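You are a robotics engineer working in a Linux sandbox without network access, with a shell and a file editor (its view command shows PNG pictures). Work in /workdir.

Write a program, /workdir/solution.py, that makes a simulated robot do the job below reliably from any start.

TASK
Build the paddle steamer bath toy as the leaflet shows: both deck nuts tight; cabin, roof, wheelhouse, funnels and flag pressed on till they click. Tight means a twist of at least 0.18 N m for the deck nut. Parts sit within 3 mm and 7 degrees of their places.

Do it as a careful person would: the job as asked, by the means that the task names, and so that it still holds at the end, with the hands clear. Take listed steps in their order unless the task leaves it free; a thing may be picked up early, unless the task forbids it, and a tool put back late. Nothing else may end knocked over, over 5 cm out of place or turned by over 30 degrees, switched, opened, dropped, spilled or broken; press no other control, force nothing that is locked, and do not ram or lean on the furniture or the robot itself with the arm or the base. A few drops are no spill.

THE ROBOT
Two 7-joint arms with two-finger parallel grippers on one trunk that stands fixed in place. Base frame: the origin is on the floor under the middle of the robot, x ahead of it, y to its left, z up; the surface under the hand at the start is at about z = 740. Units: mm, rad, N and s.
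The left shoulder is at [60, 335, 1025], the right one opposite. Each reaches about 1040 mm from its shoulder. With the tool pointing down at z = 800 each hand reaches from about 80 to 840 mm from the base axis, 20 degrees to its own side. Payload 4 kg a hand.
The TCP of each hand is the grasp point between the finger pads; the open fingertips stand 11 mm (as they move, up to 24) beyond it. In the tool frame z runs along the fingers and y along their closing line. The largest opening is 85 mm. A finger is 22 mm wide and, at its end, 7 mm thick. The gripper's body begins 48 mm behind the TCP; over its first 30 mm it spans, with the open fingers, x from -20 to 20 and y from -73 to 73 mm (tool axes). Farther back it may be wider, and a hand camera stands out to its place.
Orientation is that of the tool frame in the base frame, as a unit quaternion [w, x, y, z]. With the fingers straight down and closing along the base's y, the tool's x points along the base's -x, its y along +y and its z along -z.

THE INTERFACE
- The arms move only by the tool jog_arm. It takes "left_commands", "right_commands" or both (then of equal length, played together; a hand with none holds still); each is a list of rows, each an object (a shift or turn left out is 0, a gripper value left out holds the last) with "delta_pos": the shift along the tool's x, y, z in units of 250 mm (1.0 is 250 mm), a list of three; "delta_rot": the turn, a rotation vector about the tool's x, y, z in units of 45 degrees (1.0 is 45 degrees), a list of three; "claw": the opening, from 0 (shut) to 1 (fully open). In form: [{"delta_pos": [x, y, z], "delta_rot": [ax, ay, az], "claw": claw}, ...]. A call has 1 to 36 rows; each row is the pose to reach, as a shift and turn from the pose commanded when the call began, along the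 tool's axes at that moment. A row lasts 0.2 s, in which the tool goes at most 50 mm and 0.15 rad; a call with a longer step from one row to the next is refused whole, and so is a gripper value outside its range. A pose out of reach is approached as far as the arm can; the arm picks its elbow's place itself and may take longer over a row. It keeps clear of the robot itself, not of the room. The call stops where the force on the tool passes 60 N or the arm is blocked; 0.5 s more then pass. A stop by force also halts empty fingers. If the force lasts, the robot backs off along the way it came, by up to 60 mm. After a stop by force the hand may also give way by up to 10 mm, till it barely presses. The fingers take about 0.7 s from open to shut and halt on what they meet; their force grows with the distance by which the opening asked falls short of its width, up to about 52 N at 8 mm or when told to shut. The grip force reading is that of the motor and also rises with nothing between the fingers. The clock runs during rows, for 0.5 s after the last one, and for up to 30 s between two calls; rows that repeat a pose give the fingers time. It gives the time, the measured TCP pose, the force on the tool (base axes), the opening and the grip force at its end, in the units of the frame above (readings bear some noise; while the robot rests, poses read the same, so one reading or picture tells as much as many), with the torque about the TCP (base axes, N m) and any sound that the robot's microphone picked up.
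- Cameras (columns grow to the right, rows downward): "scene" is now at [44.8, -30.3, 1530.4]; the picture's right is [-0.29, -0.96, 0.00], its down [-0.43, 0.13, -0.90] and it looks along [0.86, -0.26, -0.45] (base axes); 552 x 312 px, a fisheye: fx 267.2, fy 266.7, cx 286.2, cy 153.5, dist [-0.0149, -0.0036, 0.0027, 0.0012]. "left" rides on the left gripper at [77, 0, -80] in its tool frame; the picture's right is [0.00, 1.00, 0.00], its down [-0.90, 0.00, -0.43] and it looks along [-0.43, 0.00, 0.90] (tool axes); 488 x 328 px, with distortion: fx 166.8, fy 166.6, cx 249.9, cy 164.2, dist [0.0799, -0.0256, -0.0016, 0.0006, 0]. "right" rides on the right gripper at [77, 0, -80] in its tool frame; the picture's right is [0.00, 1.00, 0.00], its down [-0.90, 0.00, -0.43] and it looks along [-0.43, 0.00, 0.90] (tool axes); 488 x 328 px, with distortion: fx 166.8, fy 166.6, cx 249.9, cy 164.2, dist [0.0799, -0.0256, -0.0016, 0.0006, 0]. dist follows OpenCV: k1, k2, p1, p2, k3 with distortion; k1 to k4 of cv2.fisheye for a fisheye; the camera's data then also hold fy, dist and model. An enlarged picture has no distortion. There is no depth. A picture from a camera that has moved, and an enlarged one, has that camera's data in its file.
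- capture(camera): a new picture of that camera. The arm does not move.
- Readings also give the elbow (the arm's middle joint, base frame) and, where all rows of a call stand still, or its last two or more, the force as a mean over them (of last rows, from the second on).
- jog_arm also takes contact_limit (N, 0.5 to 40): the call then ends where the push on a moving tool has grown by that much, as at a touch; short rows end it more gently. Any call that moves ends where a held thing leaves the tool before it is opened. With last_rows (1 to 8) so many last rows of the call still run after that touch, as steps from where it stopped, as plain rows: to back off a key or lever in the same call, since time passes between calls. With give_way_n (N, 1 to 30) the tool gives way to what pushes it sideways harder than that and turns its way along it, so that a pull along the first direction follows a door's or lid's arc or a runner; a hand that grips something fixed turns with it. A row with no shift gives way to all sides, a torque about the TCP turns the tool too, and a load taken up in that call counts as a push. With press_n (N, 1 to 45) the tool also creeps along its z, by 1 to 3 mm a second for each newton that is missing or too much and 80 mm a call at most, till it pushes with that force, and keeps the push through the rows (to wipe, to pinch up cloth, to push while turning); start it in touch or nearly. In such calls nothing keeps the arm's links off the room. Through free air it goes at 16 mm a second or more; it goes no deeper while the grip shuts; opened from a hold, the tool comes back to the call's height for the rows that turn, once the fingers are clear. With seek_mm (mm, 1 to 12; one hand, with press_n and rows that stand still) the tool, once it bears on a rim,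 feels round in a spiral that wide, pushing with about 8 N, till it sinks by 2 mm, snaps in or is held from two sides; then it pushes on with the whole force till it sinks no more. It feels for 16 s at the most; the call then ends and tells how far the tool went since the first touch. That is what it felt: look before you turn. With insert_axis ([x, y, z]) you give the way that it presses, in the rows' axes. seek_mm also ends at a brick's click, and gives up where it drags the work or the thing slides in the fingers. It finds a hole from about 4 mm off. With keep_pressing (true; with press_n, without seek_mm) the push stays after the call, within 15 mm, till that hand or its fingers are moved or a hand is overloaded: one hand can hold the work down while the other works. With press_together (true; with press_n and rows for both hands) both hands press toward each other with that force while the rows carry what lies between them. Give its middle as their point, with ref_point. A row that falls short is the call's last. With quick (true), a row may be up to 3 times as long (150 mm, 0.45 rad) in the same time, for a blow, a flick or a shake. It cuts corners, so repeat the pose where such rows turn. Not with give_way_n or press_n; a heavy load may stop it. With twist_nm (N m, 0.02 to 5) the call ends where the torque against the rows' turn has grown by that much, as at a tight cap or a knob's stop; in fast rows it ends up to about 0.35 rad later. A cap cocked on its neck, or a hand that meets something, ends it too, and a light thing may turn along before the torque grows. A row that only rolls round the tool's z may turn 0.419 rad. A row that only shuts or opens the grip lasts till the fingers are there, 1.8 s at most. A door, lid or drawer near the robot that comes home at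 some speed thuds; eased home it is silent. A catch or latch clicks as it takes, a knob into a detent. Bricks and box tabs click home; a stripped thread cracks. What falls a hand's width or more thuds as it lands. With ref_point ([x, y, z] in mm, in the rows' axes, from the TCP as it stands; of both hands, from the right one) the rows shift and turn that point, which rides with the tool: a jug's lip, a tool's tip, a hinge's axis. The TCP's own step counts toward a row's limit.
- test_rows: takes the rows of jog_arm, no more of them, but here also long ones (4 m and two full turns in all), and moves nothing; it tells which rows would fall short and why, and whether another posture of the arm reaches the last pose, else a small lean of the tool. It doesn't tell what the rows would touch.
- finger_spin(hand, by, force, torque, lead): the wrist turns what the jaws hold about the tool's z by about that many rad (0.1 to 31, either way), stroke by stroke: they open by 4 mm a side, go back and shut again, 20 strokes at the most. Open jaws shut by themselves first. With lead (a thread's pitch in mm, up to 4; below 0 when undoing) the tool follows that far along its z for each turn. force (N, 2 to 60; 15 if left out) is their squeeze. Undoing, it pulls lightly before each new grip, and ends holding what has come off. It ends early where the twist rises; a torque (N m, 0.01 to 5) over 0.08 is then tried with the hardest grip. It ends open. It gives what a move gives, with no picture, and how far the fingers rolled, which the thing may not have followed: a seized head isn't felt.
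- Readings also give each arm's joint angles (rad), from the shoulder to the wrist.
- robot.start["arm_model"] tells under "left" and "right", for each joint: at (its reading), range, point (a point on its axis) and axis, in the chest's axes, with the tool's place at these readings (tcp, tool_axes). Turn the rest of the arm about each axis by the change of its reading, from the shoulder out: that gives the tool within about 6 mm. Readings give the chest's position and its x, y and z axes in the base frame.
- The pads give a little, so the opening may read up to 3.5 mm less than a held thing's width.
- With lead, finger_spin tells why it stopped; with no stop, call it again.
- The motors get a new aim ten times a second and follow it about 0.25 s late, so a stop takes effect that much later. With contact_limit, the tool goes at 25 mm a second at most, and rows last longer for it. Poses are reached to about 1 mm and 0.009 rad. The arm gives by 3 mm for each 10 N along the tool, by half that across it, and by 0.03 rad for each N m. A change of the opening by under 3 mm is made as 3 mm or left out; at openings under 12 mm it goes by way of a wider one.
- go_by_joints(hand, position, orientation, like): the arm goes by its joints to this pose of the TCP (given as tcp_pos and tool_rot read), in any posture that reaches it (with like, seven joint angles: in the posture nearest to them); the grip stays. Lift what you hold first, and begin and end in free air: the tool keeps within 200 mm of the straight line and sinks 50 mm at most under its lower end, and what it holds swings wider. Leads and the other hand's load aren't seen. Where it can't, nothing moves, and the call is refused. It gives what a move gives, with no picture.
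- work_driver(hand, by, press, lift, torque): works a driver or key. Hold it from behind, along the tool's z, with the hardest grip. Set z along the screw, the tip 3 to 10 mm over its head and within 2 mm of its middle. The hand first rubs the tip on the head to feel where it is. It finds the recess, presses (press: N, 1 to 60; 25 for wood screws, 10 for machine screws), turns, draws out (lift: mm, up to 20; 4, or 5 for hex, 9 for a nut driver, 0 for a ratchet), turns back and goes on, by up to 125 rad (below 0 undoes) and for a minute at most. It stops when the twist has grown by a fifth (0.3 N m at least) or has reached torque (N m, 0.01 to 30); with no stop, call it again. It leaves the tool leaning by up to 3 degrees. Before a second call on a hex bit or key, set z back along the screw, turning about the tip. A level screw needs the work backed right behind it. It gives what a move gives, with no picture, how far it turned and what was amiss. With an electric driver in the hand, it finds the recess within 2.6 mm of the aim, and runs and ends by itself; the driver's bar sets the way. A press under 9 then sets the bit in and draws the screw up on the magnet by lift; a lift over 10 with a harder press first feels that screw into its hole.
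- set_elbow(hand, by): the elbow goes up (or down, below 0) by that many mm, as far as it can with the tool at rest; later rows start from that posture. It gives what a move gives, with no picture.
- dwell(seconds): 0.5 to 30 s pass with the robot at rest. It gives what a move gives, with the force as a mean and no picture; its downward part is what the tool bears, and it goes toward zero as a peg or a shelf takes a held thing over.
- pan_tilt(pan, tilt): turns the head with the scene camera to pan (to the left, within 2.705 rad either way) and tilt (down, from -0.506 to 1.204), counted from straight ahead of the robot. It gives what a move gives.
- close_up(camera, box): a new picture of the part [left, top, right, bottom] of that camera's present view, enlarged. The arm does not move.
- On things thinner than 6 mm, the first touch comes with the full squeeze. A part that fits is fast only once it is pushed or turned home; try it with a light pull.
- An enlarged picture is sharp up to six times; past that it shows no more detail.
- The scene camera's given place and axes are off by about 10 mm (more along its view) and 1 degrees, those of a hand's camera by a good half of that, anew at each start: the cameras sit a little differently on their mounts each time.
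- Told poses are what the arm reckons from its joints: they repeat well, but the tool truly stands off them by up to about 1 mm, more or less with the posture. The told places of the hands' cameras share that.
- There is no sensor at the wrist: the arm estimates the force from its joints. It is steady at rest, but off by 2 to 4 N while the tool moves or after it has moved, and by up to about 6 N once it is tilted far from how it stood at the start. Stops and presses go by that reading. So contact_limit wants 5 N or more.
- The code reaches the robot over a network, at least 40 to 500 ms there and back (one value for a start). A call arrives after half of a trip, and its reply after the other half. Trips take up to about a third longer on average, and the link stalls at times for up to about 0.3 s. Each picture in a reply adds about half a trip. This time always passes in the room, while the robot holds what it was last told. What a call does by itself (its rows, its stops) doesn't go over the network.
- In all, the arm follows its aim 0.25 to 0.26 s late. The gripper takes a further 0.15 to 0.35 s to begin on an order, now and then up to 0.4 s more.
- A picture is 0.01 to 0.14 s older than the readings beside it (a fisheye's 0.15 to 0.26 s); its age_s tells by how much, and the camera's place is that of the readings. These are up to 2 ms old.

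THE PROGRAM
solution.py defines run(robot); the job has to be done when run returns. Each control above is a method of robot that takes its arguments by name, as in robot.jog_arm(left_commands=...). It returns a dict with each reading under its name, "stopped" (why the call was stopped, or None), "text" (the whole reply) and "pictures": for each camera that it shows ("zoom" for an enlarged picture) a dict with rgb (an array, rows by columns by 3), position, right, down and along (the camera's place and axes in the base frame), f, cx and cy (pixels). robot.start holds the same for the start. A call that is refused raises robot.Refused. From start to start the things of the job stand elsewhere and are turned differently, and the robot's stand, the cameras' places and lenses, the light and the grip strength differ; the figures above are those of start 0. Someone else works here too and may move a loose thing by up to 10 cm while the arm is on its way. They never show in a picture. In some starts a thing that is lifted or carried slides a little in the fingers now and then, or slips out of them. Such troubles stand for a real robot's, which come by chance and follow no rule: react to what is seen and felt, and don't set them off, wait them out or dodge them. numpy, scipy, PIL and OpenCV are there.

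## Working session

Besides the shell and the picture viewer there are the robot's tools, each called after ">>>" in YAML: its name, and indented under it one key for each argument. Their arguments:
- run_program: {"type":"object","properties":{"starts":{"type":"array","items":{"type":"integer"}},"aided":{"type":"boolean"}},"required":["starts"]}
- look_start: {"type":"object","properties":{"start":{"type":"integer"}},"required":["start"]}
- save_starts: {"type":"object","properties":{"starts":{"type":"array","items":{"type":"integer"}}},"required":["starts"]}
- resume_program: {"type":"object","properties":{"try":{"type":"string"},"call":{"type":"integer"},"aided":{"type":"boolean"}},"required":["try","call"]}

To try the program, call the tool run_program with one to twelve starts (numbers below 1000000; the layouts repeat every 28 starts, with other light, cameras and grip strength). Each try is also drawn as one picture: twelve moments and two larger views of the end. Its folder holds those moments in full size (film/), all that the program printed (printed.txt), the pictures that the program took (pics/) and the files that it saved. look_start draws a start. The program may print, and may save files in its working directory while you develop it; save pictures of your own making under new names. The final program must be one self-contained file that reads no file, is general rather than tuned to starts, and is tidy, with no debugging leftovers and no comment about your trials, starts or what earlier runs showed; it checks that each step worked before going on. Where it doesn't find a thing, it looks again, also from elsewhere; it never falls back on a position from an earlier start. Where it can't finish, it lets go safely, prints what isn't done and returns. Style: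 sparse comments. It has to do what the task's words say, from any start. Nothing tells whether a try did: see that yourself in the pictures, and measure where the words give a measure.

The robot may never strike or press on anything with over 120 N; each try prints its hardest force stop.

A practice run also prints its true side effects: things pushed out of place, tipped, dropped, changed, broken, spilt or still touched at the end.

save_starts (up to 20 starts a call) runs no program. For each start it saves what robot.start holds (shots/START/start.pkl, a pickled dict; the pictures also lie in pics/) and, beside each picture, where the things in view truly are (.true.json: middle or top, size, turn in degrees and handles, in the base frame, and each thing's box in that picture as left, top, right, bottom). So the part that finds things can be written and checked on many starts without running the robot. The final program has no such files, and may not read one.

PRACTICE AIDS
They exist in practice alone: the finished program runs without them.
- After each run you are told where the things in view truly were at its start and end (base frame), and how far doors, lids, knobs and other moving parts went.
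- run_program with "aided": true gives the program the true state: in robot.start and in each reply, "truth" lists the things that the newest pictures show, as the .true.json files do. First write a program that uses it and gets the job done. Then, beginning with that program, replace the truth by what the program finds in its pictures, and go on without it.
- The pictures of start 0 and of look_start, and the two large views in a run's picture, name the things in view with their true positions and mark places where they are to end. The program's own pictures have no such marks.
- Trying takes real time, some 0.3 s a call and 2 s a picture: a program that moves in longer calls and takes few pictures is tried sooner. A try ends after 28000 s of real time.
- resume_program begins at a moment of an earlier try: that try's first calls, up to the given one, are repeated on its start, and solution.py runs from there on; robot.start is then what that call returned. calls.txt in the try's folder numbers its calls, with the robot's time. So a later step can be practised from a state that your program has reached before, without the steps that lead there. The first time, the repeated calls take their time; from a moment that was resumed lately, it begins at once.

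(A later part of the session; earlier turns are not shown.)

>>> run_program:
  starts: [490,491,492,493,494,495]

```text
start 490: the program ran to its end; ended at 1898 s after 825 calls; force stops 0; side effects: none; picture: runs/054_start490/film.png
truly, at the start (base frame, mm): steamer hull middle [716.0, 21.0, 770.0], turned -91.0 degrees; ballast block middle [580.0, 167.0, 753.0], turned 69.0 degrees; paddle wheel axle middle [732.0, 253.0, 773.0], turned -94.0 degrees; steamer deck middle [693.0, 368.0, 754.0], turned -4.0 degrees; steamer mast middle [725.0, -398.0, 793.0], turned -90.0 degrees; lookout basket middle [577.0, -344.0, 751.0], turned -90.0 degrees; steamer rudder middle [598.0, -396.0, 771.0], turned 0.0 degrees; deck nut middle [575.0, -139.0, 748.0], turned 83.0 degrees; deck nut middle [602.0, -219.0, 752.0], turned 44.0 degrees; steamer cabin middle [788.0, -258.0, 762.0], turned -90.0 degrees; cabin roof middle [705.0, -258.0, 754.0], turned -90.0 degrees; steamer wheelhouse middle [793.0, -370.0, 757.0], turned -90.0 degrees; steamer funnel middle [640.0, -155.0, 751.0], turned 89.0 degrees; steamer funnel middle [716.0, -167.0, 751.0], turned -117.0 degrees; mast flag middle [673.0, -334.0, 748.0], turned -157.0 degrees; green toy tray middle [685.0, -310.0, 760.0], turned -90.0 degrees
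truly, at the end (base frame, mm): steamer hull middle [610.0, 21.0, 770.0], turned -123.0 degrees; ballast block middle [626.0, 47.0, 758.0], turned 56.0 degrees; paddle wheel axle middle [599.0, 2.0, 773.0], turned -123.0 degrees; steamer deck middle [615.0, 28.0, 792.0], turned -124.0 degrees; steamer mast middle [677.0, 121.0, 836.0], turned -27.0 degrees; lookout basket middle [677.0, 122.0, 854.0], turned -74.0 degrees; steamer rudder middle [527.0, -106.0, 771.0], turned -123.0 degrees; deck nut middle [654.0, 88.0, 795.0], turned -5.0 degrees; deck nut middle [558.0, -57.0, 795.0], turned 175.0 degrees; steamer cabin middle [607.0, 16.0, 805.0], turned -124.0 degrees; cabin roof middle [607.0, 16.0, 828.0], turned -124.0 degrees; steamer wheelhouse middle [625.0, 43.0, 841.0], turned -124.0 degrees; steamer funnel middle [588.0, -13.0, 850.0], turned -168.0 degrees; steamer funnel middle [605.0, 14.0, 850.0], turned 177.0 degrees; mast flag middle [671.0, 113.0, 880.0], turned -123.0 degrees
The steamer is built.

start 491: the program ran to its end; ended at 1631 s after 830 calls; force stops 0; side effects: none; picture: runs/054_start491/film.png
truly, at the start (base frame, mm): steamer hull middle [663.0, 127.0, 770.0], turned -176.0 degrees; ballast block middle [605.0, 317.0, 757.0], turned -70.0 degrees; paddle wheel axle middle [734.0, 295.0, 773.0], turned -97.0 degrees; steamer deck middle [702.0, 412.0, 754.0], turned -7.0 degrees; steamer mast middle [725.0, -298.0, 793.0], turned -90.0 degrees; lookout basket middle [577.0, -244.0, 751.0], turned -90.0 degrees; steamer rudder middle [572.0, -1.0, 745.0], turned -50.0 degrees; deck nut middle [589.0, -138.0, 752.0], turned -105.0 degrees; deck nut middle [595.0, -198.0, 752.0], turned -164.0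 degrees; steamer cabin middle [788.0, -158.0, 762.0], turned -90.0 degrees; cabin roof middle [705.0, -158.0, 754.0], turned -90.0 degrees; steamer wheelhouse middle [800.0, -241.0, 757.0], turned 11.0 degrees; steamer funnel middle [735.0, -60.0, 751.0], turned 172.0 degrees; steamer funnel middle [637.0, -62.0, 751.0], turned 73.0 degrees; mast flag middle [740.0, -268.0, 748.0], turned 107.0 degrees
truly, at the end (base frame, mm): steamer hull middle [607.0, 85.0, 770.0], turned -121.0 degrees; ballast block middle [623.0, 111.0, 758.0], turned -121.0 degrees; paddle wheel axle middle [596.0, 65.0, 773.0], turned -121.0 degrees; steamer deck middle [611.0, 91.0, 792.0], turned -121.0 degrees; steamer mast middle [669.0, 188.0, 836.0], turned -139.0 degrees; lookout basket middle [669.0, 188.0, 854.0], turned -92.0 degrees; steamer rudder middle [528.0, -46.0, 771.0], turned -121.0 degrees; deck nut middle [558.0, 4.0, 795.0], turned -61.0 degrees; deck nut middle [648.0, 153.0, 795.0], turned 104.0 degrees; steamer cabin middle [604.0, 78.0, 805.0], turned 59.0 degrees; cabin roof middle [604.0, 78.0, 828.0], turned -121.0 degrees; steamer wheelhouse middle [621.0, 107.0, 841.0], turned 59.0 degrees; steamer funnel middle [603.0, 77.0, 850.0], turned 165.0 degrees; steamer funnel middle [586.0, 49.0, 850.0], turned 132.0 degrees; mast flag middle [664.0, 179.0, 880.0], turned -121.0 degrees
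The steamer is built.

start 492: the program ran to its end; ended at 1726 s after 838 calls; force stops 0; side effects: none; picture: runs/054_start492/film.png
truly, at the start (base frame, mm): steamer hull middle [688.0, -1.0, 770.0], turned 153.0 degrees; ballast block middle [601.0, 269.0, 757.0], turned -81.0 degrees; paddle wheel axle middle [743.0, 238.0, 771.0], turned 152.0 degrees; steamer deck middle [684.0, 394.0, 754.0], turned 9.0 degrees; steamer mast middle [725.0, -398.0, 793.0], turned -90.0 degrees; lookout basket middle [567.0, -177.0, 747.0], turned -162.0 degrees; steamer rudder middle [643.0, -387.0, 749.0], turned -142.0 degrees; deck nut middle [603.0, -346.0, 752.0], turned 177.0 degrees; deck nut middle [601.0, -289.0, 752.0], turned 159.0 degrees; steamer cabin middle [788.0, -258.0, 762.0], turned -90.0 degrees; cabin roof middle [705.0, -258.0, 754.0], turned -90.0 degrees; steamer wheelhouse middle [877.0, -384.0, 753.0], turned -180.0 degrees; steamer funnel middle [635.0, -228.0, 766.0], turned -90.0 degrees; steamer funnel middle [697.0, -361.0, 755.0], turned 43.0 degrees; mast flag middle [669.0, -163.0, 744.0], turned -48.0 degrees; green toy tray middle [685.0, -310.0, 760.0], turned -90.0 degrees
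truly, at the end (base frame, mm): steamer hull middle [608.0, 6.0, 770.0], turned -121.0 degrees; ballast block middle [623.0, 33.0, 758.0], turned 59.0 degrees; paddle wheel axle middle [596.0, -13.0, 773.0], turned 59.0 degrees; steamer deck middle [612.0, 13.0, 792.0], turned -121.0 degrees; steamer mast middle [671.0, 108.0, 836.0], turned 178.0 degrees; lookout basket middle [671.0, 108.0, 854.0], turned -40.0 degrees; steamer rudder middle [529.0, -124.0, 771.0], turned -121.0 degrees; deck nut middle [649.0, 75.0, 795.0], turned 96.0 degrees; deck nut middle [559.0, -74.0, 795.0], turned -162.0 degrees; steamer cabin middle [604.0, 0.0, 805.0], turned -121.0 degrees; cabin roof middle [604.0, 0.0, 828.0], turned -121.0 degrees; steamer wheelhouse middle [622.0, 28.0, 841.0], turned -121.0 degrees; steamer funnel middle [603.0, -2.0, 850.0], turned -137.0 degrees; steamer funnel middle [587.0, -29.0, 850.0], turned -167.0 degrees; mast flag middle [665.0, 100.0, 880.0], turned -121.0 degrees
The steamer is built.

start 493: the program ran to its end; ended at 1633 s after 833 calls; force stops 0; side effects: none; picture: runs/054_start493/film.png
truly, at the start (base frame, mm): steamer hull middle [665.0, -96.0, 770.0], turned 158.0 degrees; ballast block middle [648.0, 68.0, 753.0], turned -145.0 degrees; paddle wheel axle middle [739.0, 187.0, 773.0], turned -88.0 degrees; steamer deck middle [688.0, 297.0, 754.0], turned 2.0 degrees; steamer mast middle [725.0, -498.0, 793.0], turned -90.0 degrees; lookout basket middle [588.0, -423.0, 751.0], turned -36.0 degrees; steamer rudder middle [604.0, -476.0, 749.0], turned -56.0 degrees; deck nut middle [682.0, -505.0, 752.0], turned 5.0 degrees; deck nut middle [568.0, -356.0, 752.0], turned -74.0 degrees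; steamer cabin middle [788.0, -358.0, 762.0], turned -90.0 degrees; cabin roof middle [694.0, -412.0, 754.0], turned -50.0 degrees; steamer wheelhouse middle [867.0, -373.0, 753.0], turned -11.0 degrees; steamer funnel middle [648.0, -324.0, 755.0], turned -75.0 degrees; steamer funnel middle [618.0, -273.0, 751.0], turned 78.0 degrees; mast flag middle [614.0, -377.0, 748.0], turned 116.0 degrees; green toy tray middle [685.0, -410.0, 760.0], turned -90.0 degrees
truly, at the end (base frame, mm): steamer hull middle [564.0, -62.0, 770.0], turned -90.0 degrees; ballast block middle [564.0, -31.0, 758.0], turned -90.0 degrees; paddle wheel axle middle [564.0, -84.0, 773.0], turned -90.0 degrees; steamer deck middle [564.0, -53.0, 792.0], turned -90.0 degrees; steamer mast middle [565.0, 59.0, 836.0], turned -148.0 degrees; lookout basket middle [565.0, 59.0, 854.0], turned 8.0 degrees; steamer rudder middle [564.0, -214.0, 771.0], turned -90.0 degrees; deck nut middle [564.0, 18.0, 795.0], turned 33.0 degrees; deck nut middle [564.0, -156.0, 795.0], turned 28.0 degrees; steamer cabin middle [564.0, -68.0, 805.0], turned -90.0 degrees; cabin roof middle [564.0, -68.0, 828.0], turned -90.0 degrees; steamer wheelhouse middle [564.0, -35.0, 841.0], turned 90.0 degrees; steamer funnel middle [564.0, -70.0, 850.0], turned -162.0 degrees; steamer funnel middle [564.0, -102.0, 850.0], turned -149.0 degrees; mast flag middle [565.0, 49.0, 880.0], turned -90.0 degrees
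The steamer is built.

start 494: the program ran to its end; ended at 1725 s after 765 calls; force stops 0; side effects: none; picture: runs/054_start494/film.png
truly, at the start (base frame, mm): steamer hull middle [687.0, 21.0, 770.0], turned -155.0 degrees; ballast block middle [599.0, 252.0, 757.0], turned -93.0 degrees; paddle wheel axle middle [747.0, 243.0, 773.0], turned -93.0 degrees; steamer deck middle [706.0, 357.0, 754.0], turned -3.0 degrees; steamer mast middle [717.0, -452.0, 793.0], turned -91.0 degrees; lookout basket middle [600.0, -387.0, 751.0], turned -87.0 degrees; steamer rudder middle [590.0, -447.0, 771.0], turned -1.0 degrees; deck nut middle [572.0, -279.0, 752.0], turned -91.0 degrees; deck nut middle [571.0, -337.0, 752.0], turned -91.0 degrees; steamer cabin middle [782.0, -313.0, 762.0], turned -91.0 degrees; cabin roof middle [699.0, -311.0, 754.0], turned -91.0 degrees; steamer wheelhouse middle [876.0, -374.0, 753.0], turned -7.0 degrees; steamer funnel middle [723.0, -391.0, 755.0], turned -41.0 degrees; steamer funnel middle [765.0, -402.0, 755.0], turned 92.0 degrees; mast flag middle [641.0, -300.0, 748.0], turned 163.0 degrees; green toy tray middle [678.0, -363.0, 760.0], turned -91.0 degrees
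truly, at the end (base frame, mm): steamer hull middle [596.0, -33.0, 770.0], turned -92.0 degrees; ballast block middle [598.0, -2.0, 758.0], turned 88.0 degrees; paddle wheel axle middle [595.0, -55.0, 773.0], turned -92.0 degrees; steamer deck middle [597.0, -26.0, 792.0], turned -92.0 degrees; steamer mast middle [600.0, 86.0, 836.0], turned 16.0 degrees; lookout basket middle [600.0, 87.0, 854.0], turned -43.0 degrees; steamer rudder middle [592.0, -185.0, 771.0], turned -92.0 degrees; deck nut middle [594.0, -127.0, 795.0], turned -48.0 degrees; deck nut middle [599.0, 47.0, 795.0], turned -173.0 degrees; steamer cabin middle [597.0, -41.0, 805.0], turned 88.0 degrees; cabin roof middle [597.0, -41.0, 828.0], turned -92.0 degrees; steamer wheelhouse middle [598.0, -8.0, 841.0], turned 88.0 degrees; steamer funnel middle [597.0, -43.0, 850.0], turned -149.0 degrees; steamer funnel middle [596.0, -75.0, 850.0], turned -174.0 degrees; mast flag middle [600.0, 76.0, 880.0], turned -91.0 degrees
The steamer is built.

start 495: the program ran to its end; ended at 1516 s after 740 calls; force stops 0; side effects: none; picture: runs/054_start495/film.png
truly, at the start (base frame, mm): steamer hull middle [657.0, 8.0, 770.0], turned 113.0 degrees; ballast block middle [597.0, 282.0, 757.0], turned -88.0 degrees; paddle wheel axle middle [745.0, 285.0, 773.0], turned -88.0 degrees; steamer deck middle [695.0, 395.0, 754.0], turned 2.0 degrees; steamer mast middle [725.0, -398.0, 793.0], turned -90.0 degrees; lookout basket middle [577.0, -344.0, 751.0], turned -90.0 degrees; steamer rudder middle [637.0, -400.0, 749.0], turned 159.0 degrees; deck nut middle [571.0, -234.0, 752.0], turned -102.0 degrees; deck nut middle [577.0, -286.0, 752.0], turned -90.0 degrees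; steamer cabin middle [788.0, -258.0, 762.0], turned -90.0 degrees; cabin roof middle [705.0, -258.0, 754.0], turned -90.0 degrees; steamer wheelhouse middle [884.0, -304.0, 753.0], turned 112.0 degrees; steamer funnel middle [635.0, -228.0, 766.0], turned -90.0 degrees; steamer funnel middle [711.0, -346.0, 755.0], turned 60.0 degrees; mast flag middle [671.0, -179.0, 744.0], turned -179.0 degrees; green toy tray middle [685.0, -310.0, 760.0], turned -90.0 degrees
truly, at the end (base frame, mm): steamer hull middle [582.0, 19.0, 770.0], turned -89.0 degrees; ballast block middle [581.0, 50.0, 758.0], turned 90.0 degrees; paddle wheel axle middle [583.0, -3.0, 773.0], turned -90.0 degrees; steamer deck middle [583.0, 27.0, 792.0], turned -89.0 degrees; steamer mast middle [581.0, 139.0, 836.0], turned -167.0 degrees; lookout basket middle [582.0, 139.0, 854.0], turned -172.0 degrees; steamer rudder middle [583.0, -133.0, 771.0], turned -90.0 degrees; deck nut middle [581.0, 99.0, 795.0], turned 176.0 degrees; deck nut middle [583.0, -75.0, 795.0], turned 38.0 degrees; steamer cabin middle [583.0, 12.0, 805.0], turned -89.0 degrees; cabin roof middle [583.0, 12.0, 828.0], turned -89.0 degrees; steamer wheelhouse middle [582.0, 45.0, 841.0], turned 91.0 degrees; steamer funnel middle [583.0, 10.0, 850.0], turned -92.0 degrees; steamer funnel middle [583.0, -22.0, 850.0], turned -165.0 degrees; mast flag middle [581.0, 129.0, 880.0], turned -90.0 degrees
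The steamer is built.
```

```bash
cd /workdir && cmp solution.py final_054.py && echo same; python3 -m py_compile solution.py && echo compiles; wc -l solution.py; grep -nE "open\(|truth|pickle|imwrite|\.save\(|np\.load" solution.py | head
```

```text
same
compiles
2030 solution.py
```

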